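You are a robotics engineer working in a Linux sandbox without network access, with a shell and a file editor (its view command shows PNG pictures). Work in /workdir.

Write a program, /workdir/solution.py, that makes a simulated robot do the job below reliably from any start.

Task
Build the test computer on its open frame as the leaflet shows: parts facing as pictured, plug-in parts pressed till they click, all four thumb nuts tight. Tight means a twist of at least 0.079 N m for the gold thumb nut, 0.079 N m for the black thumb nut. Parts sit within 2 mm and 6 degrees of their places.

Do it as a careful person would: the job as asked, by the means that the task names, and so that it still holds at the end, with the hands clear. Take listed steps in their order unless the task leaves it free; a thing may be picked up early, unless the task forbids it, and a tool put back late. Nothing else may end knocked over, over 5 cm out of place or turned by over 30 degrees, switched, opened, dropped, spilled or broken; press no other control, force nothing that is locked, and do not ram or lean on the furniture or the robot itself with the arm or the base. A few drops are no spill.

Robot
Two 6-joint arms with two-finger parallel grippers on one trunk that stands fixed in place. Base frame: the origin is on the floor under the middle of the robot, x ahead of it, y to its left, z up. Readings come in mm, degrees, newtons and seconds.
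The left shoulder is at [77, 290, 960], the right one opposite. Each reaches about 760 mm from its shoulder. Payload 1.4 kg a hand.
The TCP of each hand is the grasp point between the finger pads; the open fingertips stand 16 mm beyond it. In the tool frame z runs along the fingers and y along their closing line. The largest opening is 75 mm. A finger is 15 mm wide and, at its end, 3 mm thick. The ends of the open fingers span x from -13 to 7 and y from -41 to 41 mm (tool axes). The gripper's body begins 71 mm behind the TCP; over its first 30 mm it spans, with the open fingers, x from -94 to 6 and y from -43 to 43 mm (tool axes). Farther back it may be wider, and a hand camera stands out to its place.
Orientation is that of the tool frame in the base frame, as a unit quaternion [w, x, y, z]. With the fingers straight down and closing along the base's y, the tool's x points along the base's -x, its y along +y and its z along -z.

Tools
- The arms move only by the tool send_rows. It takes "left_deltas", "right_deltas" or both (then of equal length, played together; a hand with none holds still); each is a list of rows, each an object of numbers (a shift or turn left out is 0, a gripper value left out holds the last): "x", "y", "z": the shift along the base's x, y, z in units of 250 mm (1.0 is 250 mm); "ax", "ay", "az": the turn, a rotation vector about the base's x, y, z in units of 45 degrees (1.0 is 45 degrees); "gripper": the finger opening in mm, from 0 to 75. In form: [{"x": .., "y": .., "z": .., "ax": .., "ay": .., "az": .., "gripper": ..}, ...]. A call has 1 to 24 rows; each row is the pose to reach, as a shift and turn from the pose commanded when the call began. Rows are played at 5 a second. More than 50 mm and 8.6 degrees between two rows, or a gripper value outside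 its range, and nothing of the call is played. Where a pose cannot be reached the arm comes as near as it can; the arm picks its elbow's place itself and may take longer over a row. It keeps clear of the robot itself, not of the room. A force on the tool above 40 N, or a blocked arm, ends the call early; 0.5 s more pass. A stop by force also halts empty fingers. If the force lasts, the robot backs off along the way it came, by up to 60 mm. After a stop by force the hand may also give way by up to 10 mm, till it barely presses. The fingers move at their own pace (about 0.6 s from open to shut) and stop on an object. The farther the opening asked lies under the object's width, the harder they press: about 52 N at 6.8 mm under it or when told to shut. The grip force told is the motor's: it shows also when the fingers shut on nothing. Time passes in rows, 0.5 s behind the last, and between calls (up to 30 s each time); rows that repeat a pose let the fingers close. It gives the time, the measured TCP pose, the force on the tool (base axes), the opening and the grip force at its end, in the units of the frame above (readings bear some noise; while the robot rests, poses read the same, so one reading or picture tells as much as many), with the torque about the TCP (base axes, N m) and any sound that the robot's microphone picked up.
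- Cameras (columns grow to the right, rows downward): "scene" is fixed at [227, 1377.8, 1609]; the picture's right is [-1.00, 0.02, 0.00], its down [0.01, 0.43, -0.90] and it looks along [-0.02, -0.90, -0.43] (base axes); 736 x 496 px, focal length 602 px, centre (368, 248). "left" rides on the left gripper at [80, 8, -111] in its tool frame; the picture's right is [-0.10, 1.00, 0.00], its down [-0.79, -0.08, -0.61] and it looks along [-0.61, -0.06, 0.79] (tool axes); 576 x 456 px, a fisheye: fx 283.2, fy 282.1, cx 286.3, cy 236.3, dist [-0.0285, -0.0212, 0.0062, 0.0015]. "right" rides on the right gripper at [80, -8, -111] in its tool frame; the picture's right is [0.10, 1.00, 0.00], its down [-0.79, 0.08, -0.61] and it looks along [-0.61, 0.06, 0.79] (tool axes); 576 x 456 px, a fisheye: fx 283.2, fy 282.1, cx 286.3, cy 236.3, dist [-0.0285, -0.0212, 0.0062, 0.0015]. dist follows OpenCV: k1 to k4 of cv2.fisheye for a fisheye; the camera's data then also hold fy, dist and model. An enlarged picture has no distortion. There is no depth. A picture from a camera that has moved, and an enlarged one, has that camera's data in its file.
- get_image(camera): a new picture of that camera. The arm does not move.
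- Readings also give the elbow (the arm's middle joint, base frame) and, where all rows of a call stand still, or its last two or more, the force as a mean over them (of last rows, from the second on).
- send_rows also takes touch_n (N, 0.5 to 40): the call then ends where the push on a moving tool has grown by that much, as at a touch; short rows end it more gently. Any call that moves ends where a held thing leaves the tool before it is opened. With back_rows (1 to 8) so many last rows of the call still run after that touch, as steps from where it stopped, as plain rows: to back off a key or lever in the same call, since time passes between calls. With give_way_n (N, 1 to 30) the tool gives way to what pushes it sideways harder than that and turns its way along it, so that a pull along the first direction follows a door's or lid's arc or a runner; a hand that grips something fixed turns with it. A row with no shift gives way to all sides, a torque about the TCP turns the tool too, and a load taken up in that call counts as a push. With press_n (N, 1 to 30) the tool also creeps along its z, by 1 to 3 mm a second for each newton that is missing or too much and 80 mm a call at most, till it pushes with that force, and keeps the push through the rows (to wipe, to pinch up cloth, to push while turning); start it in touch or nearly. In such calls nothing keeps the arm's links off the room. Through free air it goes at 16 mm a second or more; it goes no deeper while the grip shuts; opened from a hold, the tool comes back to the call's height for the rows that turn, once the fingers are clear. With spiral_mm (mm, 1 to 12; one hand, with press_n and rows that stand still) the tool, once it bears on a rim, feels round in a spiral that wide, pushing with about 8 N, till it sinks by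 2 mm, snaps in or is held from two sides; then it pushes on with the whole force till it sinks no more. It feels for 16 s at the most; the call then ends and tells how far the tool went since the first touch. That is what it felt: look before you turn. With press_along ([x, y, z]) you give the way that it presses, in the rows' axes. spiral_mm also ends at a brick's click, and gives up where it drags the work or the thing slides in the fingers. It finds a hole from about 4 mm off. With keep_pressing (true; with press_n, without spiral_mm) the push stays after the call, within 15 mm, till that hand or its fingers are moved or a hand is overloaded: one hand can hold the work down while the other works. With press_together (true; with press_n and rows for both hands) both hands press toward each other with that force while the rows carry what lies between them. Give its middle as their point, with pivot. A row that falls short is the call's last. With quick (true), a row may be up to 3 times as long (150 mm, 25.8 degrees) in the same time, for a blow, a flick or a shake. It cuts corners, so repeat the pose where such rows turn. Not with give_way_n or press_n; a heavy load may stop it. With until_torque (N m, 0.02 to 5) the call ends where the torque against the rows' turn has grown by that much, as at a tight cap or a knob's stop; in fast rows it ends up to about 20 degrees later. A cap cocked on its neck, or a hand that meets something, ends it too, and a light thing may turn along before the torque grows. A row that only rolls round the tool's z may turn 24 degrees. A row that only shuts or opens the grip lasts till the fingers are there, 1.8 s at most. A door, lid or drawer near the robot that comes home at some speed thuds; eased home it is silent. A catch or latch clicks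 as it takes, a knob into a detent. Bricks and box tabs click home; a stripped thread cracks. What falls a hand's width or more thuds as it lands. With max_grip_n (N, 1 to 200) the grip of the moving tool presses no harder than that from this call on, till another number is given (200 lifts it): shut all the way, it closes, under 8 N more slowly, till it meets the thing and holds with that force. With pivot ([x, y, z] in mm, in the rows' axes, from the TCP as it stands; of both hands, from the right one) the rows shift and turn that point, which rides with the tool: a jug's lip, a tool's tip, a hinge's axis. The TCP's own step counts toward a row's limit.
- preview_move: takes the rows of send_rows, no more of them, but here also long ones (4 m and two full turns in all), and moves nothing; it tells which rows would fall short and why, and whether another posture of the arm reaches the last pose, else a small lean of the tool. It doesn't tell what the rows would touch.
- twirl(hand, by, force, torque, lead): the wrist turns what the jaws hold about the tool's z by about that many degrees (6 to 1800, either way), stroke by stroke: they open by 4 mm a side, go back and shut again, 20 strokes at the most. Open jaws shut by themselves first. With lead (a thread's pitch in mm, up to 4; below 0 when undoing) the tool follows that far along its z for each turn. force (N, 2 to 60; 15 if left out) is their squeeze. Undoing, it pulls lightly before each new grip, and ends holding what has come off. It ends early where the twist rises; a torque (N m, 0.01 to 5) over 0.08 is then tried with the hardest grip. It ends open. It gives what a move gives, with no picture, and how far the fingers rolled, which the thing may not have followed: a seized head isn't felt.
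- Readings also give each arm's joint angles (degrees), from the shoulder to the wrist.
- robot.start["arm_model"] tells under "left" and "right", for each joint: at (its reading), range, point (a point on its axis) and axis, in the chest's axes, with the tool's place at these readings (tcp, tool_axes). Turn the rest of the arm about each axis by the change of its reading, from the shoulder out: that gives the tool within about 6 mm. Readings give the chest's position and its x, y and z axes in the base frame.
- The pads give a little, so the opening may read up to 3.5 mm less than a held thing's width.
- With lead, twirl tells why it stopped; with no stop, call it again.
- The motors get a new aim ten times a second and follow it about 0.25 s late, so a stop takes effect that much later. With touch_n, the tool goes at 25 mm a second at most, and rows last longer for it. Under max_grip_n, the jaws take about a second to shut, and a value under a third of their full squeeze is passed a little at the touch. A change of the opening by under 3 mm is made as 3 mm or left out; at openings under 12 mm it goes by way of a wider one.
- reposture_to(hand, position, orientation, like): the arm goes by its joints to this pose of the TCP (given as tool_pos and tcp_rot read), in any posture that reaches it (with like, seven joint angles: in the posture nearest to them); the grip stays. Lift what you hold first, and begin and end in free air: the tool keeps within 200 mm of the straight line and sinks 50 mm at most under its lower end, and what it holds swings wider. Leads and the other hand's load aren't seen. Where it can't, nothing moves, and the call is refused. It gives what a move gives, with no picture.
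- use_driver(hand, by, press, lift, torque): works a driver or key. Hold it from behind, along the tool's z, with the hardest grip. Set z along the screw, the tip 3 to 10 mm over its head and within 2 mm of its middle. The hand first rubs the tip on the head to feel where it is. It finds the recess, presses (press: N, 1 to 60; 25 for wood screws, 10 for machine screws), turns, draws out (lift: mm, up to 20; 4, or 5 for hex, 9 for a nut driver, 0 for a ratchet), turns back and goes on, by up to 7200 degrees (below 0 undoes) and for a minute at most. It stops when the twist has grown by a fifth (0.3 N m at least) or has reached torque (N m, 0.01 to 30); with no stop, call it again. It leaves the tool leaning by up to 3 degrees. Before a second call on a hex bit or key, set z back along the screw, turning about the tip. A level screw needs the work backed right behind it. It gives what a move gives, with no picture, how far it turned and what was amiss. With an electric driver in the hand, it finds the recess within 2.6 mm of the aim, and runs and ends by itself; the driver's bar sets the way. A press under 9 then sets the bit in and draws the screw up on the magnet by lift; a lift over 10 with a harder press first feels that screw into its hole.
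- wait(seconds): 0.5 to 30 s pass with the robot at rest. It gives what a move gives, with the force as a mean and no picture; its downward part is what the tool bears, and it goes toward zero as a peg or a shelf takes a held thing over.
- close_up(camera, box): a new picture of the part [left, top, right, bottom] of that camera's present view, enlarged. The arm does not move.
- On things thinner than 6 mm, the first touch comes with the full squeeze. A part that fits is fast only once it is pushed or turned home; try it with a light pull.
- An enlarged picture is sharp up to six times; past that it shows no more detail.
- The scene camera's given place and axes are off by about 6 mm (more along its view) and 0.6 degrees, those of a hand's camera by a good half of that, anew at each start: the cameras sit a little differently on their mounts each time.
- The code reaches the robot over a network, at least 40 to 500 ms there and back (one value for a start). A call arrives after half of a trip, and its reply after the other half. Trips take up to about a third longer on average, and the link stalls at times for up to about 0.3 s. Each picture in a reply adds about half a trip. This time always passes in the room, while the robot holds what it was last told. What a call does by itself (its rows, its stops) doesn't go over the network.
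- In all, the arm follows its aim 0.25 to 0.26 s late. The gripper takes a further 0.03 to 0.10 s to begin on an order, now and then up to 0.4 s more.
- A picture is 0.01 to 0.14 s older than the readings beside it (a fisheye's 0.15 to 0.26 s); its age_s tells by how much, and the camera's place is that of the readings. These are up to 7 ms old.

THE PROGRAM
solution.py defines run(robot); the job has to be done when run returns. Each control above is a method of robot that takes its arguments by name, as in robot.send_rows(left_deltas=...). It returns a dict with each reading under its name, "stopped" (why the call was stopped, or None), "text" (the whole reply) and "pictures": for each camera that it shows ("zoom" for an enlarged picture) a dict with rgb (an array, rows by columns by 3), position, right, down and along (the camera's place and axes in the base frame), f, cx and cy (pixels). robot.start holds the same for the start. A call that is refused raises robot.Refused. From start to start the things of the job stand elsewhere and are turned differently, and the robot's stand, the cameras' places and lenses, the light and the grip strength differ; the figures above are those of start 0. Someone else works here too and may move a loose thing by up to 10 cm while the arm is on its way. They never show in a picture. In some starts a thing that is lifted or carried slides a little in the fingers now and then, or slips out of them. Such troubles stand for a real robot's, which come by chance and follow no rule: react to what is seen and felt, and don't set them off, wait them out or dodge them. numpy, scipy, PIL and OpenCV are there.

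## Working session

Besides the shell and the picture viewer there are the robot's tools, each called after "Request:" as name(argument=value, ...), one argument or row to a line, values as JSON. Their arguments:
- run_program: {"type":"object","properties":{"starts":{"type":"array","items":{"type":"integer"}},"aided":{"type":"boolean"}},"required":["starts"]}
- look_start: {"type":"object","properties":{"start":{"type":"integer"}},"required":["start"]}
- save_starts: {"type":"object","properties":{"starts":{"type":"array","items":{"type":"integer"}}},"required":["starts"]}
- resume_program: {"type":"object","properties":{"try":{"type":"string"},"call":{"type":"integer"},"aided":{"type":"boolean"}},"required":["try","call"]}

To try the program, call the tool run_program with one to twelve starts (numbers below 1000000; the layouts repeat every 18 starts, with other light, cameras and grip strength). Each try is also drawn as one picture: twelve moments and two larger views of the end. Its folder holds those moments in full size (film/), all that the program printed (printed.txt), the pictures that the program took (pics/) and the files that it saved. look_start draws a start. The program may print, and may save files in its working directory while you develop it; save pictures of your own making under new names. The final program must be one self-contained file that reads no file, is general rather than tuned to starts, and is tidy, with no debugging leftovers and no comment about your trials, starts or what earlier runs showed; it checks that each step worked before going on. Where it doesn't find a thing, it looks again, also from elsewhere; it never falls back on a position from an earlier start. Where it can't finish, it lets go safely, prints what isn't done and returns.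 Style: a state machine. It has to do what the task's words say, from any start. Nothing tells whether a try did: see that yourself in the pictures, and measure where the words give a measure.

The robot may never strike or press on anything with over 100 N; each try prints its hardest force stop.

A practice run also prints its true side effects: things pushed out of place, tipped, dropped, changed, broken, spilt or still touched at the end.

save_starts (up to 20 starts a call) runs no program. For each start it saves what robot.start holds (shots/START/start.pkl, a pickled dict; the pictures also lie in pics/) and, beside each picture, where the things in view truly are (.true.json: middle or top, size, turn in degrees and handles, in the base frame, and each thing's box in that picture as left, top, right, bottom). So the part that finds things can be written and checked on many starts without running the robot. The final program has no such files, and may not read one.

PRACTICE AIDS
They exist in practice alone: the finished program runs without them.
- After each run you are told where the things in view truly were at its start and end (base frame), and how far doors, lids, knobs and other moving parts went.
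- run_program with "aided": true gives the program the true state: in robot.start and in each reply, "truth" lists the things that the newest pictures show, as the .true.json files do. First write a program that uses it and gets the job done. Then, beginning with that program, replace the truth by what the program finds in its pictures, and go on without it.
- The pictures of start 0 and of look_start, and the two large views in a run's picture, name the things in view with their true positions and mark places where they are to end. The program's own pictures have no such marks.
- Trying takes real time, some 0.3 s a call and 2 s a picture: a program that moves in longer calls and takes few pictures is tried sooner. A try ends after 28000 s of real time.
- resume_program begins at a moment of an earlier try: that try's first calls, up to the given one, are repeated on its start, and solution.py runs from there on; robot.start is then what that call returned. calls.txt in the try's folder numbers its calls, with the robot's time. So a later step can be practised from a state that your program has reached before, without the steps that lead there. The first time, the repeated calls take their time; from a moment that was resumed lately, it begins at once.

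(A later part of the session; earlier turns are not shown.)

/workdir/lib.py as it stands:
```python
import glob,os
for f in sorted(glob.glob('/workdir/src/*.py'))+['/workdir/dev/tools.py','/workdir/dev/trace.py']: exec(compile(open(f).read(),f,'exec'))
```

```bash
cd /workdir && sed -n 150,490p src/c_vision.py
```

```text
    count = len(flat)
    flat = np.vstack([flat, np.zeros((-count % 512, 2), np.float32)]).reshape(-1, 512, 2)
    values = cv2.remap(image, flat, None, cv2.INTER_LINEAR, borderMode=cv2.BORDER_REPLICATE)
    return values.reshape(-1, *image.shape[2:])[:count].reshape(*np.shape(pixels)[:-1], *image.shape[2:])


def tones(rgb):
    """Brightness and two colour axes that do not change with exposure."""
    logs = np.log(np.maximum(rgb, 0) + 12.0)
    red, green, blue = logs[..., 0], logs[..., 1], logs[..., 2]
    return np.stack([(red + green + blue) / 3, red - blue, green - (red + blue) / 2], -1)


def likeness(seen, expected):
    """How well seen colours agree with expected ones, from 0 to 1; one half where none is expected."""
    want = tones(np.nan_to_num(expected, nan=100.0))
    miss = tones(seen) - want
    slack = 0.13 + 0.3 * np.hypot(want[..., 1], want[..., 2])
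    dimming = np.where(miss[..., 0] < 0, 0.62, 0.48)
    value = np.exp(-0.5 * ((miss[..., 0] / dimming) ** 2 + (miss[..., 1] ** 2 + miss[..., 2] ** 2) / slack ** 2))
    return np.where(np.isnan(expected[..., 0]), 0.5, value)


class View:
    """A picture, its lens and the camera's pose."""

    def __init__(self, picture, eye=None, gain=(1.0, 1.0, 1.0)):
        self.rgb = picture["rgb"].astype(np.float32) * np.float32(gain)
        self.size = np.array(self.rgb.shape[1::-1])
        self.focal = np.array([picture["f"], picture.get("fy", picture["f"])], float)
        self.centre = np.array([picture["cx"], picture["cy"]], float) - 0.5
        self.dist = np.array(picture["dist"], float) if "dist" in picture else None
        axes = np.array([picture["right"], picture["down"], picture["along"]], float).T
        self.read = pose(picture["position"], Rotation.from_matrix(axes).as_matrix())
        self.eye = self.read if eye is None else eye
        self.blurs = {}

    def bent(self, angle):
        square = angle * angle
        k = self.dist
        return angle * (1 + square * (k[0] + square * (k[1] + square * (k[2] + square * k[3]))))

    def project(self, points):
        local = (points - self.eye[:3, 3]) @ self.eye[:3, :3]
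        if self.dist is None:
            return local[..., :2] / np.maximum(local[..., 2:], 1.0) * self.focal + self.centre
        off = np.hypot(local[..., :1], local[..., 1:2]) + 1e-9
        return local[..., :2] / off * self.bent(np.arctan2(off, local[..., 2:])) * self.focal + self.centre

    def rays(self, pixels):
        flat = (np.asarray(pixels, float) - self.centre) / self.focal
        if self.dist is None:
            return unit(np.concatenate([flat, np.ones_like(flat[..., :1])], -1)) @ self.eye[:3, :3].T
        off = np.linalg.norm(flat, axis=-1, keepdims=True) + 1e-9
        angle = off.copy()
        for _ in range(6):
            angle = np.minimum(angle + off - self.bent(angle), 1.5)
        return np.concatenate([flat / off * np.sin(angle), np.cos(angle)], -1) @ self.eye[:3, :3].T

    def on_level(self, pixels, height):
        rays = self.rays(pixels)
        return self.eye[:3, 3] + rays * (height - self.eye[2, 3]) / np.minimum(rays[..., 2:], -1e-3)

    def shows(self, pixels, border=3.0):
        inside = ((pixels > border) & (pixels < self.size - 1 - border)).all(-1)
        if self.dist is not None:
            inside &= np.linalg.norm(pixels - self.centre, axis=-1) < 0.97 * self.focal[0] - border
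        return inside

    def grain(self, point):
        """Millimetres to a pixel at a point."""
        across = unit(np.cross(point - self.eye[:3, 3], self.eye[:3, 1]))
        return 1.0 / max(norm(self.project(point + across) - self.project(point)), 1e-3)

    def blurred(self, sigma):
        sigma = max(0.7, round(sigma * 2) / 2)
        if sigma not in self.blurs:
            self.blurs[sigma] = cv2.GaussianBlur(self.rgb, (0, 0), sigma)
        return self.blurs[sigma]


# -------------------------------------------------------------- model fitting

def shaded(colour, normal):
    return colour * np.maximum(0.62 + 0.38 * normal[:, 2:], 0.45)


def points_along(ends, step):
    """Evenly spaced points on a set of edges, with the index of the edge for each."""
    lengths = np.linalg.norm(ends[:, 1] - ends[:, 0], axis=1)
    totals = np.cumsum(lengths)
    marks = np.arange(step / 2, lengths.sum(), step)
    edge = np.minimum(np.searchsorted(totals, marks), len(totals) - 1)
    share = 1 - (totals[edge] - marks) / lengths[edge]
    return ends[edge, 0] + (ends[edge, 1] - ends[edge, 0]) * share[:, None], edge


class Outline:
    """Points on those edges of a shape that a view should show, with the colours on either side."""

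    def __init__(self, view, shape, frame, others=(), most=500):
        origin = view.eye[:3, 3]
        facing = shape.normals @ apply(inverse(frame), origin) > shape.offsets
        front = facing[shape.faces]
        ends = shape.edges[np.where(shape.soft, front[:, 0] != front[:, 1], front.any(1))]
        step = np.linalg.norm(ends[:, 1] - ends[:, 0], axis=1).sum() / 1500 + 0.01
        points = apply(frame, points_along(ends, step)[0])
        points = points[view.shows(view.project(points))]
        self.grain = view.grain(np.median(points, axis=0)) if len(points) else 1e3
        local, edge = points_along(ends, max(3.0 * self.grain, step * len(points) / (3 * most)))
        keep = view.shows(view.project(apply(frame, local)))
        edge, local = edge[keep], local[keep]
        along = unit(ends[edge, 1] - ends[edge, 0])
        points = apply(frame, local)
        reach = np.linalg.norm(points - origin, axis=1)
        across = np.cross(unit(points - origin), along @ frame[:3, :3].T)
        usable = np.linalg.norm(across, axis=1) > 0.2
        across = unit(across)
        sides = np.vstack([points + across * k for k in (-0.03, 0.03, -1.5 * self.grain, 1.5 * self.grain)])
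        depth, colour, normal, which = (a.reshape(4, len(points), *a.shape[1:]) for a in
                                        cast([(shape, frame), *others], origin, unit(sides - origin), 3.0))
        usable &= (np.abs(depth[:2].min(0) - reach) < 0.6) & (which[:2] == 0).any(0)
        usable &= ~((which[2:] != 0) & (depth[2:] < reach - 3)).any(0)
        usable &= ~(np.isnan(colour[2:, :, 0]) & (which[2:] == 0)).any(0)
        same = (colour[2] == colour[3]).all(1)
        usable &= ~((colour[0] == colour[1]).all(1) & ((normal[0] * normal[1]).sum(1) > 0.85))
        usable &= ~(same & ((normal[2] * normal[3]).sum(1) > 0.85))
        self.points, self.along, self.across = local[usable], along[usable], across[usable] @ frame[:3, :3]
        self.before, self.after = shaded(colour[2], normal[2])[usable], shaded(colour[3], normal[3])[usable]
        change = np.nan_to_num(self.after - self.before)
        self.signed = (np.linalg.norm(change, axis=1) > 45) & ~same[usable]
        self.toward = unit(change)
        self.weight = np.where(self.signed, 1.0, np.where(same[usable], 0.35, 0.7))
        self.model_error = np.bincount(edge[usable])[edge[usable]] * (0.2 / self.grain) ** 2
        self.view, self.frame = view, frame

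    def in_picture(self):
        """Pixel, direction along the edge and direction across it for each point."""
        points, axes = apply(self.frame, self.points), self.frame[:3, :3]
        pixels = self.view.project(points)
        along = unit(self.view.project(points + 0.1 * self.along @ axes.T) - pixels)
        across = along[:, ::-1] * (1, -1)
        side = self.view.project(points + 0.1 * self.across @ axes.T) - pixels
        return pixels, along, across * np.sign((across * side).sum(1))[:, None]

    def slopes(self, middle):
        """Pixels that each point moves across its edge for a twist about a middle."""
        points = apply(self.frame, self.points)
        pixels, _, across = self.in_picture()
        slope = np.stack([((self.view.project(points + 0.1 * e) - pixels) * across).sum(1) * 10 for e in np.eye(3)], 1)
        return np.hstack([slope, np.radians(np.cross(points - middle, slope))])

    def strength(self, before, after):
        """How much colours on the two sides of each point look like its edge, from 0 to 1."""
        change = after - before
        size = np.linalg.norm(change, axis=-1)
        size = np.where(self.signed, np.maximum((change * self.toward).sum(-1), 0), size)
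        return size / (size + 8.0 + 0.1 * (before + after).mean(-1))

    def profiles(self, offsets, sigma):
        """Edge evidence at the given pixel offsets across each point's edge."""
        pixels, along, across = self.in_picture()
        image = self.view.blurred(sigma)
        pitch = offsets[1] - offsets[0]
        near, far = max(1, round(sigma / pitch)), max(2, round(2.2 * sigma / pitch))
        stretch = offsets[0] + pitch * np.arange(-far, len(offsets) + far)
        spots = pixels + stretch[:, None, None] * across
        line = sum(sample(image, spots + k * sigma * along) for k in (-1.5, 0, 1.5)) / 3
        count = len(offsets)
        score = self.strength(line[far - near:far - near + count], line[far + near:far + near + count])
        score = score ** 2 * (0.3 + 0.7 * np.sqrt(likeness(line[:count], self.before) *
                                                 likeness(line[2 * far:], self.after)))
        return (score * self.view.shows(spots[far:far + count])).T

    def rate(self, frames, blur):
        """Edge evidence for poses near the outline's own. blur: in millimetres."""
        if len(self.points) < 4:
            return np.zeros(len(frames))
        sigma = min(max(0.8, blur / self.grain), 10.0)
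        image = self.view.blurred(sigma)
        across = self.in_picture()[2] * 1.3 * sigma
        pixels = self.view.project(placed(frames, self.points))
        before, after = sample(image, pixels - across), sample(image, pixels + across)
        value = self.strength(before, after) * (0.15 + 0.85 * np.sqrt(
            likeness(before, self.before) * likeness(after, self.after)))
        return value * self.view.shows(pixels) @ self.weight / (self.weight.sum() + 3)


class Pattern:
    """Points on a shape and round it, with the colours that a view should show there."""

    def __init__(self, view, shape, frame, others=(), across=18):
        origin = view.eye[:3, 3]
        pixels = view.project(apply(frame, np.vstack([shape.corners, shape.edges.mean(1)])))
        margin = 0.1 * np.ptp(pixels, axis=0).max() + 1
        low, high = np.maximum(pixels.min(0) - margin, 0), np.minimum(pixels.max(0) + margin, view.size)
        step = math.sqrt(np.prod(np.maximum(high - low, 1))) / across
        grid = np.stack(np.meshgrid(*(np.arange(a, max(b, a + 1), step) for a, b in zip(low, high))), -1)
        rays = view.rays(grid.reshape(-1, 2))
        depth, colour, normal, which = cast([(shape, frame), *others], origin, rays, 3.0)
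        own = which == 0
        near = cv2.dilate(own.reshape(grid.shape[:2]).astype(np.uint8), np.ones((5, 5))).ravel() > 0
        distance = norm(apply(frame, shape.middle) - origin)
        keep = near & ~np.isnan(colour[:, 0]) & view.shows(grid.reshape(-1, 2))
        keep &= own | (depth > distance - shape.radius)
        depth = np.where(own, depth, np.minimum(depth, distance + shape.radius))
        self.points = apply(inverse(frame), origin + rays[keep] * depth[keep, None])
        self.colours, self.own = shaded(colour, normal)[keep], own[keep]
        _, kind, counts = np.unique(np.c_[colour, own][keep], axis=0, return_inverse=True, return_counts=True)
        self.weight = 1 / np.sqrt(counts[kind.ravel()] + 6.0)
        self.view = view

    def rate(self, frames):
        """Agreement of the colours for poses near the pattern's own, from 0 to 1."""
        if self.own.sum() < 4:
            return np.zeros(len(frames))
        pixels = self.view.project(placed(frames, self.points))
        value = likeness(sample(self.view.blurred(0.7), pixels), self.colours)
        value = np.where(self.view.shows(pixels), value, 0.3)
        inner, outer = self.weight * self.own, self.weight * ~self.own
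        return value @ inner / inner.sum() * np.sqrt((value @ outer + 0.3) / (outer.sum() + 0.4))


def peaks(scores, offsets):
    """Keeps only the local maxima of each profile, at their exact offsets."""
    left, centre, right = scores[:, :-2], scores[:, 1:-1], scores[:, 2:]
    top = (centre > left) & (centre >= right)
    exact = 0.5 * (left - right) / np.minimum(left - 2 * centre + right, -1e-9)
    return centre * top, offsets[1:-1] + np.clip(exact, -0.5, 0.5) * (offsets[1] - offsets[0])


class Match:
    """The pose of a shape in some views, found from a guess and its covariance (twists about the shape's middle)."""

    def __init__(self, views, shape, guess, covariance, others=(), most=400):
        self.views, self.shape, self.guess, self.others, self.most = views, shape, guess, others, most
        self.middle = apply(guess, shape.middle)
        self.prior = self.covariance = covariance
        self.twist, self.support, self.count, self.slopes = np.zeros(6), 0.0, 0, np.zeros((1, 6))

    @property
    def frame(self):
        return twisted(self.guess, self.middle, self.twist)

    @property
    def surprise(self):
        return math.sqrt(self.twist @ np.linalg.solve(self.prior, self.twist))

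    @property
    def doubt(self):
        """How far from the guess its edges may be, in millimetres."""
        return math.sqrt(np.mean((self.slopes @ self.prior * self.slopes).sum(1)))

    @property
    def moved(self):
        """How far from the guess its edges are, in millimetres."""
        return math.sqrt(np.mean((self.slopes @ self.twist) ** 2))

    def outlines(self, most):
        found = [Outline(view, self.shape, self.frame, self.others, most) for view in self.views]
        return [outline for outline in found if len(outline.points) >= 4]

    def colouring(self):
        """How well the colours agree at the fitted pose."""
        patterns = [Pattern(view, self.shape, self.frame, self.others) for view in self.views]
        seen = [pattern.own.sum() * 1.0 for pattern in patterns]
        return sum(p.rate(self.frame[None])[0] * n for p, n in zip(patterns, seen)) / (sum(seen) + 1)

    def solve(self):
        """Searches as widely as the covariance asks for, then draws the shape onto the edges."""
        outlines = self.outlines(120)
        if not outlines:
            return self
        self.slopes = np.vstack([outline.slopes(self.middle) * outline.grain for outline in outlines])
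        if self.doubt < 0.8:
            return self.refine(3.0 * self.doubt)
        trials = []
        for twist in self.search(outlines, self.slopes, self.doubt):
            trial = copy.copy(self)
            trial.twist = twist
            trials.append(trial.refine(max(1.8, 0.15 * self.doubt)))
        return max(trials, key=lambda trial: trial.support - 0.004 * trial.surprise ** 2)

    def search(self, outlines, slopes, doubt):
        """Promising twists, by drawing ever closer samples round the best ones."""
        random = np.random.default_rng(0)
        root = np.linalg.cholesky(self.prior)
        sizes, ways = np.linalg.eigh(root.T @ slopes.T @ slopes @ root / len(slopes))
        root, sizes = root @ ways, np.sqrt(np.maximum(sizes, 1e-6))
        across = int(np.clip(self.shape.radius / 8, 18, 50))
        patterns = [Pattern(outline.view, self.shape, self.guess, self.others, across) for outline in outlines]
        best, width = np.zeros((1, 6)), 1.3 * doubt
        finest = max(0.5, min(outline.grain for outline in outlines))
        while True:
            steps = random.normal(size=(400, 6)) * np.minimum(width / sizes, 1.3 / len(best) ** 0.3)
            draws = np.vstack([best, best[random.integers(len(best), size=400)] + steps * random.uniform(0.3, 1, (400, 1))])
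            frames = twisted(self.guess, self.middle, draws @ root.T)
            scores = sum(outline.rate(frames, 0.2 * width) for outline in outlines)
            scores += sum(pattern.rate(frames) for pattern in patterns) * min(width / finest / 3, 2.0)
            scores = scores / len(outlines) - 0.002 * (draws ** 2).sum(1)
            order = np.argsort(-scores)
            best = draws[spaced(draws * sizes, order, 0.35 * width, 8)]
            width *= 0.8 if doubt > 8 else 0.55
            if width < finest:
                close = order[scores[order] > 0.88 * scores.max()]
                return draws[spaced(draws * sizes, close if len(close) else order, 2 * finest, 2)] @ root.T

    def refine(self, reach):
        """Draws the shape onto the edges that lie within a reach in millimetres."""
        prior = np.linalg.inv(self.prior)
        while True:
            outlines = self.outlines(self.most)
            if not outlines:
                self.support, self.count, self.covariance = 0.0, 0, self.prior
                return self
            lines = []
            for outline in outlines:
                wide = max(reach / outline.grain, 3.0)
                offsets = np.linspace(-wide - 1, wide + 1, int(min(4 * wide, 40)) // 2 * 2 + 5)
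                scores = outline.profiles(offsets, max(0.8, min(wide / 6, 0.5 / outline.grain)))
                lines.append((outline.slopes(self.middle + self.twist[:3]), *peaks(scores, offsets), outline, wide))
            step = np.zeros(6)
            for narrow in (0.6, 0.6, 0.45, 0.45, 0.3, 0.3, 0.25):
                information, pull, found, total = prior.copy(), -prior @ self.twist, 0.0, 0.0
                for rows, scores, places, outline, wide in lines:
                    weight, width = outline.weight, max(narrow * wide, 0.9)
                    chance = scores * np.exp(-0.5 * ((places - (rows @ step)[:, None]) / width) ** 2)
                    mass = chance.sum(1)
                    target = (chance * places).sum(1) / (mass + 1e-12)
                    trust = weight * mass / (mass + 0.05)
                    scale = trust / (max(1.0, weight.sum() / 40.0) * (0.7 * width) ** 2 + outline.model_error)
                    information += (rows.T * scale) @ rows
                    pull += rows.T @ (scale * target)
                    found, total = found + trust.sum(), total + weight.sum()
                step = np.linalg.solve(information, pull)
            self.twist = self.twist + step
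            self.support, self.count, self.covariance = found / total, int(total), np.linalg.inv(information)
            finest = 3.0 * min(outline.grain for outline in outlines)
            if reach <= finest:
                return self
            reach = max(reach / 2.2, 0.9 * finest)
```

```bash
cd /workdir && sed -n 95,180p src/e_world.py; cat dev/harness.py dev/go.py dev/trace.py; ./sims.sh --help 2>/dev/null | head -0; cat sims.sh
```

```text
    def eye(self, posture):
        return self.tool(posture) @ twisted(self.mount, self.mount[:3, 3], self.values[self.MOUNT])

    def tool_rows(self, posture, point):
        """How the hand's twist about a point depends on the filter's state."""
        points, hinges, _ = self.chain.links(posture.q + self.errors(posture))
        points, hinges = apply(self.stand(), points), hinges @ self.stand()[:3, :3].T
        block = np.zeros((6, len(self.values)))
        block[:, self.STAND] = lever(pose(points[0]), point)
        block[:, self.JOINTS] = np.vstack([np.radians(np.cross(hinges, point - points)).T, hinges.T]) @ self.terms(posture)
        return self.belief.rows(self, block)

    def eye_rows(self, posture, point):
        rows = self.tool_rows(posture, point)
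        rows[:, self.slot][:, self.MOUNT] = lever(pose(self.eye(posture)[:3, 3], self.tool(posture)[:3, :3]), point)
        return rows

    def wander(self, distance):
        """Lets the drift forget itself over a distance (degrees) that the joints have moved."""
        keep = math.exp(-distance / 60.0)
        index = np.arange(self.slot.start, self.slot.stop)[self.DRIFT]
        covariance = self.belief.covariance
        covariance[index] *= keep
        covariance[:, index] *= keep
        covariance[index, index] += (1 - keep ** 2) * self.WANDER ** 2
        self.values[self.DRIFT] *= keep

    def exact(self, tool, trend=np.zeros(6)):
        """Joint readings at which the hand truly has a pose."""
        true = q = self.chain.joints(inverse(self.stand()) @ tool)
        for _ in range(3):
            q = true - self.errors(Posture(q, trend))
        return q

    def roughly(self, tools):
        """Joint readings, to about a degree, for many true poses."""
        true = self.chain.joints(inverse(self.stand()) @ tools)
        offsets, scales = self.values[self.JOINTS].reshape(5, 6)[:2]
        q = true - offsets - scales * (true - self.USUAL) / 50
        q[..., 2] = np.minimum(q[..., 2], 19.0 + 4.0 * (true[..., 2] - 14.5))
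        return q

    def leeway(self, tools):
        return leeway(self.roughly(tools))


class Thing:
    """A thing on the bench or in a hand. Its pose is kept in the world, or in the tool frame while it is held."""

    def __init__(self, name, kind, belief):
        self.name, self.kind, self.shape, self.belief = name, kind, kind.shape, belief
        self.local, self.hand, self.width, self.seen, self.last = None, None, 0.0, False, None
        belief.enrol(self, np.zeros((6, 6)))

    @property
    def pose(self):
        return self.local if self.hand is None else self.hand.tool @ self.local

    @property
    def middle(self):
        return apply(self.pose, self.shape.middle)

    def put(self, local, covariance, hand=None):
        self.local, self.hand, self.seen = local, hand, self.seen and hand is None
        self.belief.reset(self, covariance)

    def put_on(self, carrier, local, covariance):
        self.local, self.hand = carrier.pose @ local, None
        self.belief.derive(self, carrier.rows(self.middle), covariance)

    def forget(self):
        self.last, self.local, self.hand, self.seen = self.middle, None, None, False

    def correct(self, change):
        if self.local is not None:
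            self.local = twisted(self.local, apply(self.local, self.shape.middle), change)

    def rows(self, point):
        """How the thing's twist about a point depends on the filter's state."""
        if self.hand is None:
            return self.belief.rows(self, lever(pose(self.middle), point))
        own = self.belief.rows(self, lever(pose(self.middle, self.hand.tool[:3, :3]), point))
        return own + self.hand.calibration.tool_rows(self.hand.posture, point)
import io, sys, types
class Proxy:
    def __init__(s,robot,n=0): s.t=0; s.text=robot.start.get('text',''); s._r=robot; s.n=n; s.start=robot.start; s.Refused=robot.Refused
    def __getattr__(s,name):
        if name.startswith('_'): raise AttributeError(name)
        f=getattr(s._r,name)
        def g(**k):
            s.n+=1; r=f(**k); s.t=r.get('t',s.t); s.text=r.get('text','')
            h=[l for l in r.get('text','').splitlines() if l.startswith('heard')]
            if h or r.get('stopped') or 'out of reach' in r.get('text',''): print('   #%d %s %s %s'%(s.n,name,h,r.get('stopped')),[l for l in r['text'].splitlines() if 'reach' in l or 'body' in l])
            return r
        return g
G=globals()
class Pk(pickle.Pickler):
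    def persistent_id(s,o):
        if isinstance(o,Proxy): return 'robot'
        if isinstance(o,type) and G.get(o.__name__) is o and o.__module__==G['__name__']: return 'class:'+o.__name__
        if 'Kind' in G and isinstance(o,Kind) and getattr(o,'key',None): return 'kind:'+o.key
        if isinstance(o,np.ndarray) and o.size>200000: return 'none'
        if isinstance(o,Relief): return 'none'
class Up(pickle.Unpickler):
    def persistent_load(s,p):
        if p=='robot': return s.robot
        if p=='none': return None
        if p.startswith('kind:'): return s.kinds[p[5:]]
        return G[p[6:]]
def save(robot,obj,tag=''):
    for n,k in obj.scene.kinds.items(): k.key=n
    with open('ck%04d.pkl'%robot.n,'wb') as f: Pk(f).dump((obj,TR['n']))
    open('ck%04d.txt'%robot.n,'w').write(robot.text)
    print('== checkpoint',robot.n,tag)
def restore(robot,run,call):
    robot=Proxy(robot,call)
    u=Up(open(glob.glob('/workdir/runs/%s*/ck%04d.pkl'%(run,call))[0],'rb')); u.robot=robot; u.kinds=catalogue()
    obj,TR['n']=u.load()
    sk=getattr(obj,'skills',obj); sk.planner.__dict__.pop('bare',None)
    for o,d in [(obj,dict(failed=None,start_afresh=False,hand=None,lookouts=20,coaxings=0))]+[(t,dict(last=None)) for t in obj.scene.things]+EXTRA(obj):
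        for k,v in d.items(): o.__dict__.setdefault(k,v)
    for t in obj.scene.things:
        if t is not obj.scene.computer: t.shape=t.kind.shape
    return robot,obj
import glob
def where(scene):
    for t in scene.things: print('  %-14s'%t.name,None if t.local is None else ((t.middle-scene.bench.pose[:3,3]).round(1).tolist(),round(heading(t.pose)),round(lean(t.pose))),t.seen)
def rel(K,thing,local):
    d=inverse(K.scene.computer.pose@local)@thing.pose; return 'rel %s %s'%(d[:3,3].round(2),turn_of(d).round(1))
def snap(K,A,points,margin=20):
    v=K.scene.zoom(A,points,margin); TR['n']+=1; cv2.imwrite('m%03d.jpg'%TR['n'],np.clip(v.rgb,0,255).astype(np.uint8)[::-1,::-1,::-1]); print('snap',TR['n'])

def drive(robot,job,until=None,stop_on_trouble=True,skip=(),patience=99,cap=4200):
    """runs the state machine with checkpoints"""
    t0=time.time()
    while job.state is not None:
        st=job.state
        if st=='choose' and job.troubles>=patience and job.steps:
            s=job.steps.pop(0); print('!!!! GIVING UP',s.name); job.troubles,job.searches,job.coaxings,job.shunned,job.start_afresh=0,0,0,[],True
            if s.name=='cooler': job.steps.pop(0)
        while job.state=='choose' and job.steps and job.steps[0].name in skip: job.steps.pop(0)
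        if st not in('choose',): save(robot,job,'%s %s t=%.0f real=%.0f'%(st,job.thing and job.thing.name,robot.t,time.time()-t0))
        if until and until(job): return
        if time.time()-t0>cap: print('!!!! TIME CAP'); return
        if st=='recover' and stop_on_trouble: return
        job.advance()
    print('END calls',robot.n,'t',robot.t,'real %.0f'%(time.time()-t0))
def fresh(job,keep=False):
    """new step definitions for a restored job"""
    new=seats(job.scene.computer); n=len(job.steps); 
    new=new[len(new)-n:]
    if n and job.goal is job.steps[0]:
        new[0].local=job.goal.local; new[0].__dict__.update({k:v for k,v in job.goal.__dict__.items() if k in('fast','started')}); job.goal=new[0]
    job.steps=new

def EXTRA(job): return [(a,dict(watching=False)) for a in job.arms]
def which(robot,options):
    """the (run, call) among some that this resumed start is"""
    best=None
    for run,call in options:
        lines=open(glob.glob('/workdir/runs/%s*/calls.txt'%run)[0]).read().splitlines()
        t=[float(l.split()[1]) for l in lines if l.split()[0]==str(call)]
        f=glob.glob('/workdir/runs/%s*/ck%04d.txt'%(run,call))
        if 't' in robot.start and t: d=abs(robot.start['t']-t[0])
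        elif f:
            import difflib; d=1-difflib.SequenceMatcher(None,open(f[0]).read(),robot.start.get('text','')).ratio()
        else: d=50
        if best is None or d<best[0]: best=d,run,call
    print('resuming',best); return best[1:]
OPT={}
def run(robot):
    if 'at' in OPT:
        robot,job=restore(robot,*(which(robot,OPT['at']) if isinstance(OPT['at'],list) else OPT['at'])); fresh(job)
        if 'state' in OPT: job.state=OPT['state']
        if 'prep' in OPT: OPT['prep'](job)
    else:
        robot=Proxy(robot); job=Job(robot)
    drive(robot,job,until=OPT.get('until'),stop_on_trouble=OPT.get('stop',False),skip=OPT.get('skip',()),patience=OPT.get('patience',99),cap=OPT.get('cap',4200))
import pickle, time, os
np.set_printoptions(linewidth=200,suppress=True,precision=2)
TR={'n':0,'save':True,'dir':'.','quiet':False}
def overlay(view,things,others=(),most=1500):
    im=np.ascontiguousarray(np.clip(view.rgb,0,255).astype(np.uint8))
    for k,(sh,T) in enumerate(things):
        o=Outline(view,sh,T,others,most)
        for p,w in zip(view.project(apply(T,o.points)),o.weight):
            cv2.circle(im,(int(round(p[0]*8)),int(round(p[1]*8))),6,(255,0,255) if w==1 else (255,255,0) if w>.5 else (0,255,255),-1,cv2.LINE_AA,3)
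    return im
def trace(what,*a):
    if what in('measure','identify'):
        name,m,good,view,scene=a; TR['n']+=1
        if not TR['quiet']: print('%03d %s %-13s %s q%.2f s%.2f c%.2f n%d su%.1f tw%s @%s'%(TR['n'],what[:4],name,'ok ' if good else 'BAD',m.quality,m.support,m.colours,m.count,m.surprise,m.twist.round(1),m.frame[:3,3].round(1)))
        if TR['save']:
            im=overlay(view,[(m.shape,m.frame)],m.others)[::-1,::-1].copy()
            cv2.putText(im,'%d %s %.2f'%(TR['n'],name,m.quality),(4,18),0,.6,(0,255,0) if good else (255,0,0),2)
            cv2.imwrite(os.path.join(TR['dir'],'m%03d.jpg'%TR['n']),im[...,::-1],[cv2.IMWRITE_JPEG_QUALITY,88])
    elif not TR['quiet']: print(what,*[np.round(x,2) if isinstance(x,(np.ndarray,float)) else x for x in a])
#!/bin/bash
# shows only the unusual lines of the plan tests
for s in $@; do python3 - $s <<'PY'
import sys,re
L=open('/tmp/sim%s.txt'%sys.argv[1]).read().split('\n'); print(L[0])
out=[]
for l in L[1:]:
    m=re.match(r'\s*([a-z ]+)\((\d+)\)',l)
    if l.strip() and (not m or int(m.group(2))>=8 or 'NOPROD' in l or m.group(1) in('cooler','fan')): out.append(l.strip())
print('   '+'\n   '.join(out).replace('\n   drag',' | drag'))
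PY
done
```

```bash
cd /workdir && cat dev/sim.py && ./sims.sh 7 0 2 3 4 8 9 10 12 13 15 16 17 1 5 | cut -c1-330
```

```text
"""ideal execution of the whole plan in a true layout: sim.py N.. """
exec(open('/workdir/lib.py').read())
import json,sys
TR['quiet']=True
NAMES={'bare mainboard':'mainboard','black thumb nut':'black nut','gold thumb nut':'gold nut','chipset heat sink':'heat sink','contact frame':'contact frame','cooler fan':'fan','open test frame':'frame','start button module':'button','tower cooler':'cooler'}
MORE={4:[('gold nut',621,83)],6:[('gold nut',627,28),('gold nut',635,197)],8:[('gold nut',748,117),('black nut',735,46)]}
def truth(s):
    seen={}
    for c in ('scene','left','right'):
        for t in json.load(open(f'/workdir/shots/{s}/pics/000_{c}.true.json'))['things']: seen[(t['name'],tuple(t['centre']))]=t
    return list(seen.values())
class R0:
    Refused=type('Refused',(Exception,),{})
def world(s):
    R=R0(); R.start=pickle.load(open(f'/workdir/shots/{s}/start.pkl','rb')); job=Job(R); S=job.scene; T=truth(s)
    B=[t for t in T if 'mainboard' in t['name']][0]['centre']; Z=np.zeros((6,6))
    S.bench.put(pose((B[0],B[1],740)),Z)
    for th,(n,st,_) in zip(S.things,STORED): th.put(S.bench.pose@st,Z)
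    for t in T:
        n=NAMES.get(t['name'])
        if n in(None,'mainboard'): continue
        th=[x for x in S.named(n) if x.local is None or 'nut' not in n]
        if not th: continue
        th=th[0]; A=rz(t['yaw']+90)@ry(-t['tilt']); mid=(-16,0,53) if n=='cooler' else th.shape.middle
        P=pose(np.array(t['centre'])-A@mid,A)
        if n=='frame' or 'nut' in n or n=='heat sink': P[2,3]=740 if t['centre'][2]-t['size'][2]/2<742 else 744
        th.put(P,Z)
    for n,x,y in MORE.get(s,()):
        th=[x for x in S.named(n) if x.local is None]
        if th: th[0].put(pose((x,y,740)),Z)
    k=0
    for th in S.things:
        if th.local is None: print('  (missing',th.name,')'); th.put(pose((B[0]-150+40*k,B[1]+135,740))@th.kind.rests[0],Z); k+=1
    for a in S.arms: a.oriented=True; a.goal=a.resting.copy(); a.posture.q=a.resting.copy(); a.opening=75.
    job.state='choose'; job.lookouts=99
    return job
def at(arm,tool): arm.goal=within_range(arm.calibration.exact(tool)); arm.posture.q=arm.goal.copy()
def desc(arm,tool):
    q=arm.calibration.exact(tool); return '%s%.0f/%.0f'%(arm.side[0],(180-lean(tool))*(-1 if tool[2,0]>0.02 else 1),q[2])
def play(job,verbose=True,only=None):
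    S=job.scene; K=job.skills; Z=np.zeros((6,6)); out=[]; n=0
    def goto(arm,tool,opening=None):
        o=S.arms[arm is S.arms[0]]
        if opening is not None: arm.opening=opening
        if o.load is None: o.goal=o.resting.copy(); o.posture.q=o.resting.copy()
        K.planner.way(arm,within_range(arm.calibration.exact(tool))); at(arm,tool)
    while job.steps and n<400:
        st,m,th=job.state,job.move,job.thing; n+=1
        try:
            if st in('choose','arrange','coax'):
                t=time.time(); job.state=getattr(job,st)(); t=time.time()-t
                if t>8: out.append('[%s %.0fs]'%(st,t))
                continue
            job.state='choose'
            if st=='pick':
                goto(m.arm,th.pose@m.grasp@backed(55),m.opening); out.append('\n  %s(%.0f): pick w%.0f %s'%(th.name,m.cost,m.width,desc(m.arm,th.pose@m.grasp)))
                at(m.arm,raised(th.pose@m.grasp,35)); th.put(inverse(m.grasp),Z,m.arm); th.width=m.arm.opening=m.width; m.arm.load=th
            elif st=='put_down' or st=='deliver' and isinstance(job.goal,Aside):
                goto(m.arm,raised(m.place,22)@m.grasp); out.append('down@%d,%d l%.0f %s'%(*m.place[:2,3],lean(m.place),desc(m.arm,m.place@m.grasp))); th.put(settled(th.kind,m.place,apply(m.place,th.shape.corners)[:,2].min()),Z); m.arm.load=None; at(m.arm,m.place@m.grasp@backed(55))
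            elif st=='hand_over':
                g=th.hand; goto(g,m.place@inverse(th.local)); out.append('over %s -> w%.0f %s'%(desc(g,m.place@inverse(th.local)),m.width,desc(m.arm,m.place@m.grasp)))
                goto(m.arm,m.place@m.grasp@pose((0,0,-55)),m.opening); at(m.arm,m.place@m.grasp); g.load=None; th.put(inverse(m.grasp),Z,m.arm); m.arm.load=th; th.width=m.arm.opening=m.width
                at(g,g.tool@pose((0,0,-55))); K.planner.way(g,g.resting); g.goal=g.resting.copy(); g.posture.q=g.resting.copy()
            elif st=='deliver':
                seat=job.goal; seat.local=inverse(S.computer.pose)@m.place; goto(m.arm,raised(m.place,seat.rim+16)@m.grasp); out.append('SEAT %s gap%.0f'%(desc(m.arm,m.place@m.grasp),(m.opening-m.width)/2))
                if seat.plugged: out.append('%.0fN'%m.arm.strength(m.arm.calibration.exact(m.place@m.grasp),inverse(m.grasp)[:3,3]))
                if False:
                    o=K.other(m.arm); p=K.planner.vantage(o,th)
                    if p is None: out.append('NOWIT')
                    else: E=o.chain.tool(p[-1])@o.calibration.mount; o.lens.eye=E; out.append('wit%.1f/%.1f'%(abs(E[:3,2]@m.arm.tool[:3,1]),S.exposure(o.lens,th)))
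                th.put(m.place,Z); m.arm.load=None; at(m.arm,raised(m.place@m.grasp,50))
                if seat.screwed: _,e,a=max((K.strokes(x,th,seat) for x in S.arms),key=lambda o:o[0]); out.append('stroke%d tilt%.0f'%(a,180-lean(e)))
                elif seat.plugged:
                    try: a,g,o=K.planner.prod(th,0); out.append('prod '+desc(a,th.pose@g)+'o%d=%.0fN'%(o,a.strength(a.calibration.exact(th.pose@g),(0,0,TIP))))
                    except Trouble: out.append('NOPROD')
                K.join(th,seat); job.steps.pop(0); job.coaxings=0
            elif st=='draw': S.computer.put(m.place,Z); out.append('draw%d'%norm(m.shift))
            elif st=='drag':
                goto(m.arm,raised(th.pose@m.grasp,30),m.opening); out.append('\n  drag %s %s o%d %s'%(th.name,m.shift[:2].round(),m.opening,desc(m.arm,th.pose@m.grasp))); th.put(m.place,Z); at(m.arm,raised(m.place@m.grasp,45))
            elif st=='shove':
                goto(m.arm,raised(th.pose@m.grasp,40),0.); out.append('\n  shove %s at %s by %s turn %.0f %s c%.0f'%(th.name,apply(m.grasp,(0,0,TIP)).round(),m.shift[:2].round(),turn_of(m.place@inverse(th.pose))[2],desc(m.arm,th.pose@m.grasp),m.cost)); at(m.arm,raised(shifted(th.pose@m.grasp,m.shift),60)); th.put(m.place,Z)
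            elif st=='tip_up':
                tools=m.place@tipping_path(m.grasp)[0]; out.append('tip@%d,%d h%d flip%d %s'%(*(m.place-S.bench.pose)[:2,3],heading(m.place),m.grasp,desc(m.arm,tools[0]))); goto(m.arm,raised(tools[0],40),m.opening)
                th.put(m.place@pose((8.5,0,40),rz(0 if th.pose[2,0]>0 else 180)),Z); at(m.arm,raised(tools[-1],45))
            else: raise Trouble('state '+st)
        except Trouble as e:
            out.append('\n  !!! %s %s: %s'%(st,job.thing and job.thing.name,e)); job.state='choose'; job.coaxings=0
            if job.pulls: job.pulls=0; continue
            seat=job.steps.pop(0)
            for a in S.arms:
                a.load=None; a.goal=a.resting.copy(); a.posture.q=a.resting.copy()
            if job.thing in S.things: K.join(job.thing,seat)
    return ' '.join(out)
if __name__=='__main__':
    for s in map(int,sys.argv[1:]):
        t=time.time(); job=world(s); txt=play(job); open('/tmp/sim%d.txt'%s,'w').write('L%d %.0fs frame@%s\n%s\n'%(s,time.time()-t,job.scene.computer.pose[:2,3].round(),txt))
L7 85s frame@[482. 197.]
   power module(16): pick w8 r45/133 SEAT r45/47 gap7 15N prod l0/72o17=34N
   cooler(17): pick w70 r23/62 over r-40/85 -> w36 l-51/70 SEAT l0/73 gap7 29N prod l10/63o30=34N | drag fan [-29.   4.] o54 r0/73 tip@-119,-654 h90 flip-90 r20/64
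   fan(20): pick w25 r60/145 over r48/111 -> w25 l-31/92 SEAT l0/78 gap7 37N prod l0/76o0=37N
   button(27): pick w16 r-15/72 down@420,-300 l21 r54/141
   button(9): pick w16 r30/128 SEAT r30/74 gap7 18N prod l0/87o0=39N [choose 10s]
   drive(14): pick w7 r45/97 [choose 11s] SEAT r45/64 gap7 14N prod l10/57o0=25N
   card(20): pick w17 r60/120 over r36/104 -> w17 l-32/92 SEAT l0/62 gap7 38N prod l0/74o50=33N
L0 76s frame@[433. 154.]
   button(8): pick w16 l0/86 down@442,537 l90 l0/74 draw65
   black nut(10): pick w14 l30/44 SEAT l30/108 gap7 stroke240 tilt0
   cooler(34): pick w37 r62/70 over r76/142 -> w36 l74/92 SEAT l-30/58 gap7 29N prod l0/75o0=39N tip@-131,-654 h90 flip-90 r20/85 [choose 8s]
   fan(21): pick w25 r45/151 over r48/123 -> w25 l-37/102 SEAT l-15/74 gap7 35N prod l0/85o0=43N
   button(21): pick w16 l-15/62 down@420,420 l21 l54/149
   card(19): pick w17 r60/137 over r36/104 -> w17 l-32/92 SEAT l0/86 gap7 47N prod l0/93o50=40N
L2 44s frame@[482.   1.]
   processor(11): pick w40 l15/96 SEAT l15/46 gap5 | drag black nut [-60.   2.] o0 l55/52
   black nut(20): pick w14 l45/55 SEAT l45/86 gap7 stroke230 tilt10
   cooler(23): pick w37 r28/93 over r-56/112 -> w36 l76/148 SEAT l-15/69 gap7 17N prod l20/47o0=22N
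   fan(11): pick w25 r15/53 SEAT r15/53 gap7 24N prod l20/52o0=26N
   button(9): pick w16 l30/97 SEAT l30/65 gap7 19N prod r0/77o0=41N
   card(8): pick w17 r30/90 SEAT r30/55 gap7 15N prod l0/49o50=31N
L3 69s frame@[481. 148.]
   contact frame(8): pick w18 l22/113 SEAT l0/80 gap7
   power module(8): pick w8 r30/121 SEAT r30/48 gap7 18N prod l0/62o17=32N
   memory(10): pick w7 l30/58 SEAT l30/107 gap3 27N prod l0/87o46=49N
   cooler(18): pick w37 r2/58 over r68/138 -> w36 l66/108 SEAT l0/69 gap7 30N prod l10/57o30=33N | drag fan [   3. -117.] o54 r0/101 | drag fan [ 40. -15.] o54 r0/104 tip@-167,-654 h90 flip-90 r20/80 [choose 8s]
   fan(23): pick w25 r45/150 over r48/123 -> w25 l-37/103 SEAT l-15/61 gap7 32N prod l10/73o28=36N | drag button [-43.  -5.] o0 l45/51
   button(20): pick w16 l45/58 down@420,530 l21 l-24/92
   card(20): pick w17 r60/124 over r36/104 -> w17 l-32/92 SEAT l0/61 gap7 37N prod l0/73o50=32N
L4 55s frame@[433.  48.]
   gold nut(9): pick w14 l30/48 SEAT l30/81 gap7 stroke240 tilt0
   heat sink(10): pick w20 r30/71 SEAT r30/63 gap7 18N prod l0/89o0=41N
   cooler(21): pick w37 r17/83 over r80/141 -> w36 l56/68 SEAT l-15/92 gap7 18N prod l10/59o30=33N | drag fan [12. 28.] o54 r0/116 tip@-167,-654 h90 flip-90 r20/97
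   fan(22): pick w25 r0/114 down@420,-420 l0 r0/105
   fan(8): pick w25 r15/103 SEAT r15/53 gap7 26N prod l10/72o28=36N | drag button [-38. -32.] o0 l30/53
   button(35): pick w16 r30/56 down@420,-409 l90 r30/111
   button(19): pick w16 r-30/77 down@420,-420 l21 r39/112
   card(10): pick w17 r30/122 SEAT r30/46 gap7 16N prod l0/81o50=39N
L8 43s frame@[488.  12.]
   drag gold nut [-73.   3.] o0 l55/44
   gold nut(19): pick w14 l45/63 SEAT l45/68 gap7 stroke240 tilt0
   processor(10): pick w40 l15/96 SEAT l15/46 gap5
   heat sink(9): pick w20 r30/128 SEAT r30/57 gap7 18N prod l0/60o0=32N
   black nut(22): pick w14 r15/66 down@410,-130 l21 r-6/89 | drag black nut [-60.  29.] o0 l55/44
   black nut(19): pick w14 l45/53 SEAT l45/74 gap7 stroke160 tilt20
   cooler(22): pick w37 r28/99 over r-56/112 -> w36 l76/148 SEAT l-15/68 gap7 17N prod l20/50o0=21N
   fan(11): pick w25 r30/54 SEAT r30/60 gap7 20N prod l20/53o0=26N
   button(9): pick w16 l30/120 SEAT l30/68 gap7 19N prod r0/73o0=40N
   card(10): pick w17 r30/90 SEAT r30/46 gap7 15N prod l0/48o50=31N
L9 108s frame@[501.  75.]
   button(8): pick w16 l0/67 down@490,409 l90 l0/76 draw65 draw65 draw35
   mainboard(8): pick w27 l15/54 SEAT l15/70 gap7
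   gold nut(10): pick w14 l30/115 SEAT l30/56 gap7 stroke50 tilt30
   processor(8): pick w40 l15/96 SEAT l15/61 gap5
   heat sink(9): pick w20 l30/121 SEAT l30/70 gap7 17N prod l10/51o0=19N
   black nut(8): pick w14 l30/88 SEAT l30/66 gap7 stroke130 tilt30
   power module(19): pick w8 r15/104 down@479,-70 l0 r15/71
   memory(16): pick w7 r-30/59 over r34/102 -> w7 l56/123 SEAT l15/85 gap7 20N prod l0/61o46=26N
   memory(19): pick w7 r-30/50 over r34/102 -> w7 l56/123 SEAT l15/87 gap3 20N prod l0/63o46=26N
   cooler(33): pick w37 l60/35 over l-80/134 -> w36 r-69/156 SEAT r30/53 gap7 16N prod l-10/53o30=23N | drag fan [ 28. -17.] o0 r45/65 | drag fan [ 10. -30.] o0 r45/53 | drag fan [ -5. -50.] o0 r55/40 | drag fan [-30. -30.] o0 r55/53 | drag fan [-45. -15.] o54 r55/58 | drag fan [-125.    0.] o54 r45/68 | drag fan [-90.   5.] o54
   fan(31): pick w25 r45/146 over r46/103 -> w25 l56/105 SEAT l45/107 gap7 13N prod l10/52o0=26N
   button(19): pick w16 l-15/65 down@420,430 l21 l54/118
   drive(18): pick w7 r60/123 over r36/102 -> w7 l-32/95 SEAT l0/66 gap7 37N prod l0/65o24=40N
   card(65): pick w17 r15/64 over r58/122 -> w50 l43/79 over l34/94 -> w17 r-69/143 SEAT r60/34 gap7 13N prod l20/46o0=15N
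L10 62s frame@[431. 156.]
   black nut(11): pick w14 r30/127 SEAT r30/49 gap7 stroke240 tilt0
   cooler(20): pick w37 r17/49 over r80/141 -> w36 l66/100 SEAT l0/92 gap7 28N prod l0/76o0=39N
   fan(10): pick w25 l15/45 SEAT l15/98 gap7 32N prod l0/87o0=44N
   card(20): pick w17 r60/149 over r36/104 -> w17 l-32/92 SEAT l0/86 gap7 47N prod l0/93o50=39N
L12 57s frame@[438.  93.]
   drag button [-55.  -4.] o0 r15/48
   button(10): pick w16 l30/49 down@477,487 l90 l30/109 draw50 draw50
   cooler(30): pick w37 r64/57 over r-68/84 -> w36 l67/117 SEAT l-15/88 gap7 22N prod l10/67o30=34N
   fan(11): pick w25 r30/77 SEAT r30/59 gap7 18N prod l10/79o28=38N
   button(19): pick w16 l30/109 down@390,480 l21 l-39/109
   card(19): pick w17 r60/139 over r36/104 -> w17 l-32/92 SEAT l0/77 gap7 42N prod l0/84o50=37N
L13 67s frame@[429. 105.]
   cooler(23): pick w37 r71/57 over r-58/94 -> w36 l77/129 SEAT l0/70 gap7 37N prod l10/73o30=36N | drag fan [ 2. 21.] o54 r0/95 | drag fan [-2.  7.] o54 r0/95 tip@-111,-654 h90 flip-90 r20/71
   fan(25): pick w25 r0/82 down@460,-370 l0 r0/95
   fan(11): pick w25 r30/94 SEAT r30/61 gap7 17N prod l0/77o0=42N
   button(20): pick w16 r-15/103 down@440,-360 l21 r54/150
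   card(19): pick w17 r60/139 over r36/104 -> w17 l-32/92 SEAT l0/86 gap7 46N prod l0/91o50=41N
L15 73s frame@[438.  37.]
   drag black nut [-120.    6.] o0 r30/73
   cooler(18): pick w3 r45/96 SEAT r45/79 gap3 18N prod l10/52o30=32N | drag fan [-36. -70.] o0 r55/53 | drag fan [-30. -60.] o0 r45/51 | drag fan [-20. -70.] o0 r45/46 | drag fan [-30. -30.] o54 r55/53 | drag fan [-40. -10.] o54 r45/60 | drag fan [-125.    0.] o54 r30/53 | drag fan [-55.   5.] o54 r0/72 tip@-111,-654 h90 flip-9
   fan(21): pick w25 r0/80 down@460,-420 l0 r0/93
   fan(7): pick w25 r15/91 SEAT r15/56 gap7 26N prod l10/67o28=35N | drag button [-10.  38.] o0 r30/56 | drag button [-5. 40.] o0 r30/60 | drag button [-40.  10.] o0 r30/54 | drag button [-85.   0.] o0 r30/62
   button(35): pick w16 r0/48 down@430,-420 l90 r0/98
   button(19): pick w16 r-30/108 down@390,-460 l21 r39/121
   card(15): pick w17 r45/125 SEAT r45/59 gap7 14N prod l0/74o50=35N
L16 108s frame@[486.  98.]
   button(8): pick w16 l15/114 down@550,480 l90 l15/60 draw50 draw65 draw65
   mainboard(8): pick w27 l-15/52 SEAT l-15/63 gap5
   gold nut(17): pick w14 l30/110 SEAT l30/53 gap7 stroke110 tilt40
   black nut(17): pick w14 r45/124 SEAT r45/60 gap7 stroke240 tilt0
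   power module(34): pick w8 r60/153 over r55/110 -> w8 l55/121 SEAT l45/124 gap7 14N prod l0/68o17=33N
   memory(26): pick w7 r-15/58 SEAT r-15/27 gap5 15N prod l20/50o0=24N
   memory(26): pick w7 r15/73 over r35/98 -> w7 l-20/62 SEAT l-30/69 gap3 15N prod l-10/49o0=21N
   cooler(22): pick w3 r45/70 over r33/122 -> w36 l25/87 SEAT l-15/88 gap7 19N prod l10/57o30=33N
   fan(39): pick w25 r0/49 down@510,-370 l0 r0/67
   fan(21): pick w25 r45/74 [choose 8s] over r48/117 -> w25 l-37/102 SEAT l-15/72 gap7 20N prod l10/51o0=27N
   button(20): pick w16 l30/88 down@420,480 l21 l-39/104
   drive(19): pick w7 r45/109 [choose 8s] over r41/104 -> w7 l42/112 SEAT l30/127 gap7 16N prod l0/84o24=40N
   card(19): pick w17 r60/128 over r36/103 -> w17 l45/95 SEAT l15/63 gap7 24N prod r10/47o0=25N
L17 56s frame@[433.  56.]
   drag fan [14. 36.] o54 r0/94 | drag fan [ 5. 95.] o54 l0/89 | drag fan [22. 33.] o54 l0/103 tip@-167,-104 h90 flip0 l-20/73 draw35 draw65 draw50 | drag black nut [-18.  11.] o0 l55/55
   black nut(18): pick w14 r45/48 SEAT r45/99 gap7 stroke230 tilt10
   cooler(28): pick w37 r77/96 over r-53/81 -> w36 l67/114 SEAT l-15/95 gap7 18N prod l10/61o30=33N
   fan(5): pick w25 l0/104 SEAT l0/73 gap7 39N prod l10/73o28=36N
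   button(20): pick w16 l-15/96 down@430,-90 l21 l54/92
   card(10): pick w17 r30/108 SEAT r30/47 gap7 15N prod l0/84o50=40N
L1 55s frame@[431. 148.]
   shove cooler at [ 14. -53.  69.] by [ 59. -21.] turn -18 r30/74 c17
   cooler(21): pick w37 r41/58 over r76/135 -> w36 l72/74 SEAT l-15/92 gap7 26N prod l0/76o0=38N
   fan(14): pick w25 r30/74 SEAT r30/47 gap7 16N prod l0/87o0=43N
   card(19): pick w17 r60/137 over r36/104 -> w17 l-32/92 SEAT l0/83 gap7 46N prod l0/92o50=38N
L5 69s frame@[484. 101.]
   memory(8): pick w7 r15/91 SEAT r15/49 gap3 21N prod l0/80o46=44N
   shove cooler at [23.  2. 28.] by [-20. -35.] turn -2 r45/49 c31
   shove cooler at [ 13. -49.  85.] by [46. 17.] turn -25 r45/75 c26
   cooler(43): pick w37 r61/50 over r76/142 -> w36 l-59/90 down@695,114 l40 l57/92
   cooler(7): pick w36 l40/49 SEAT l0/63 gap7 28N prod l0/59o0=28N
   fan(19): pick w25 r45/59 SEAT r45/65 gap7 14N prod l10/63o28=34N
   button(22): pick w16 r45/111 down@470,-360 l21 r-24/93
   card(20): pick w17 r60/126 over r36/104 -> w17 l-32/92 SEAT l0/58 gap7 36N prod l0/68o50=33N
```

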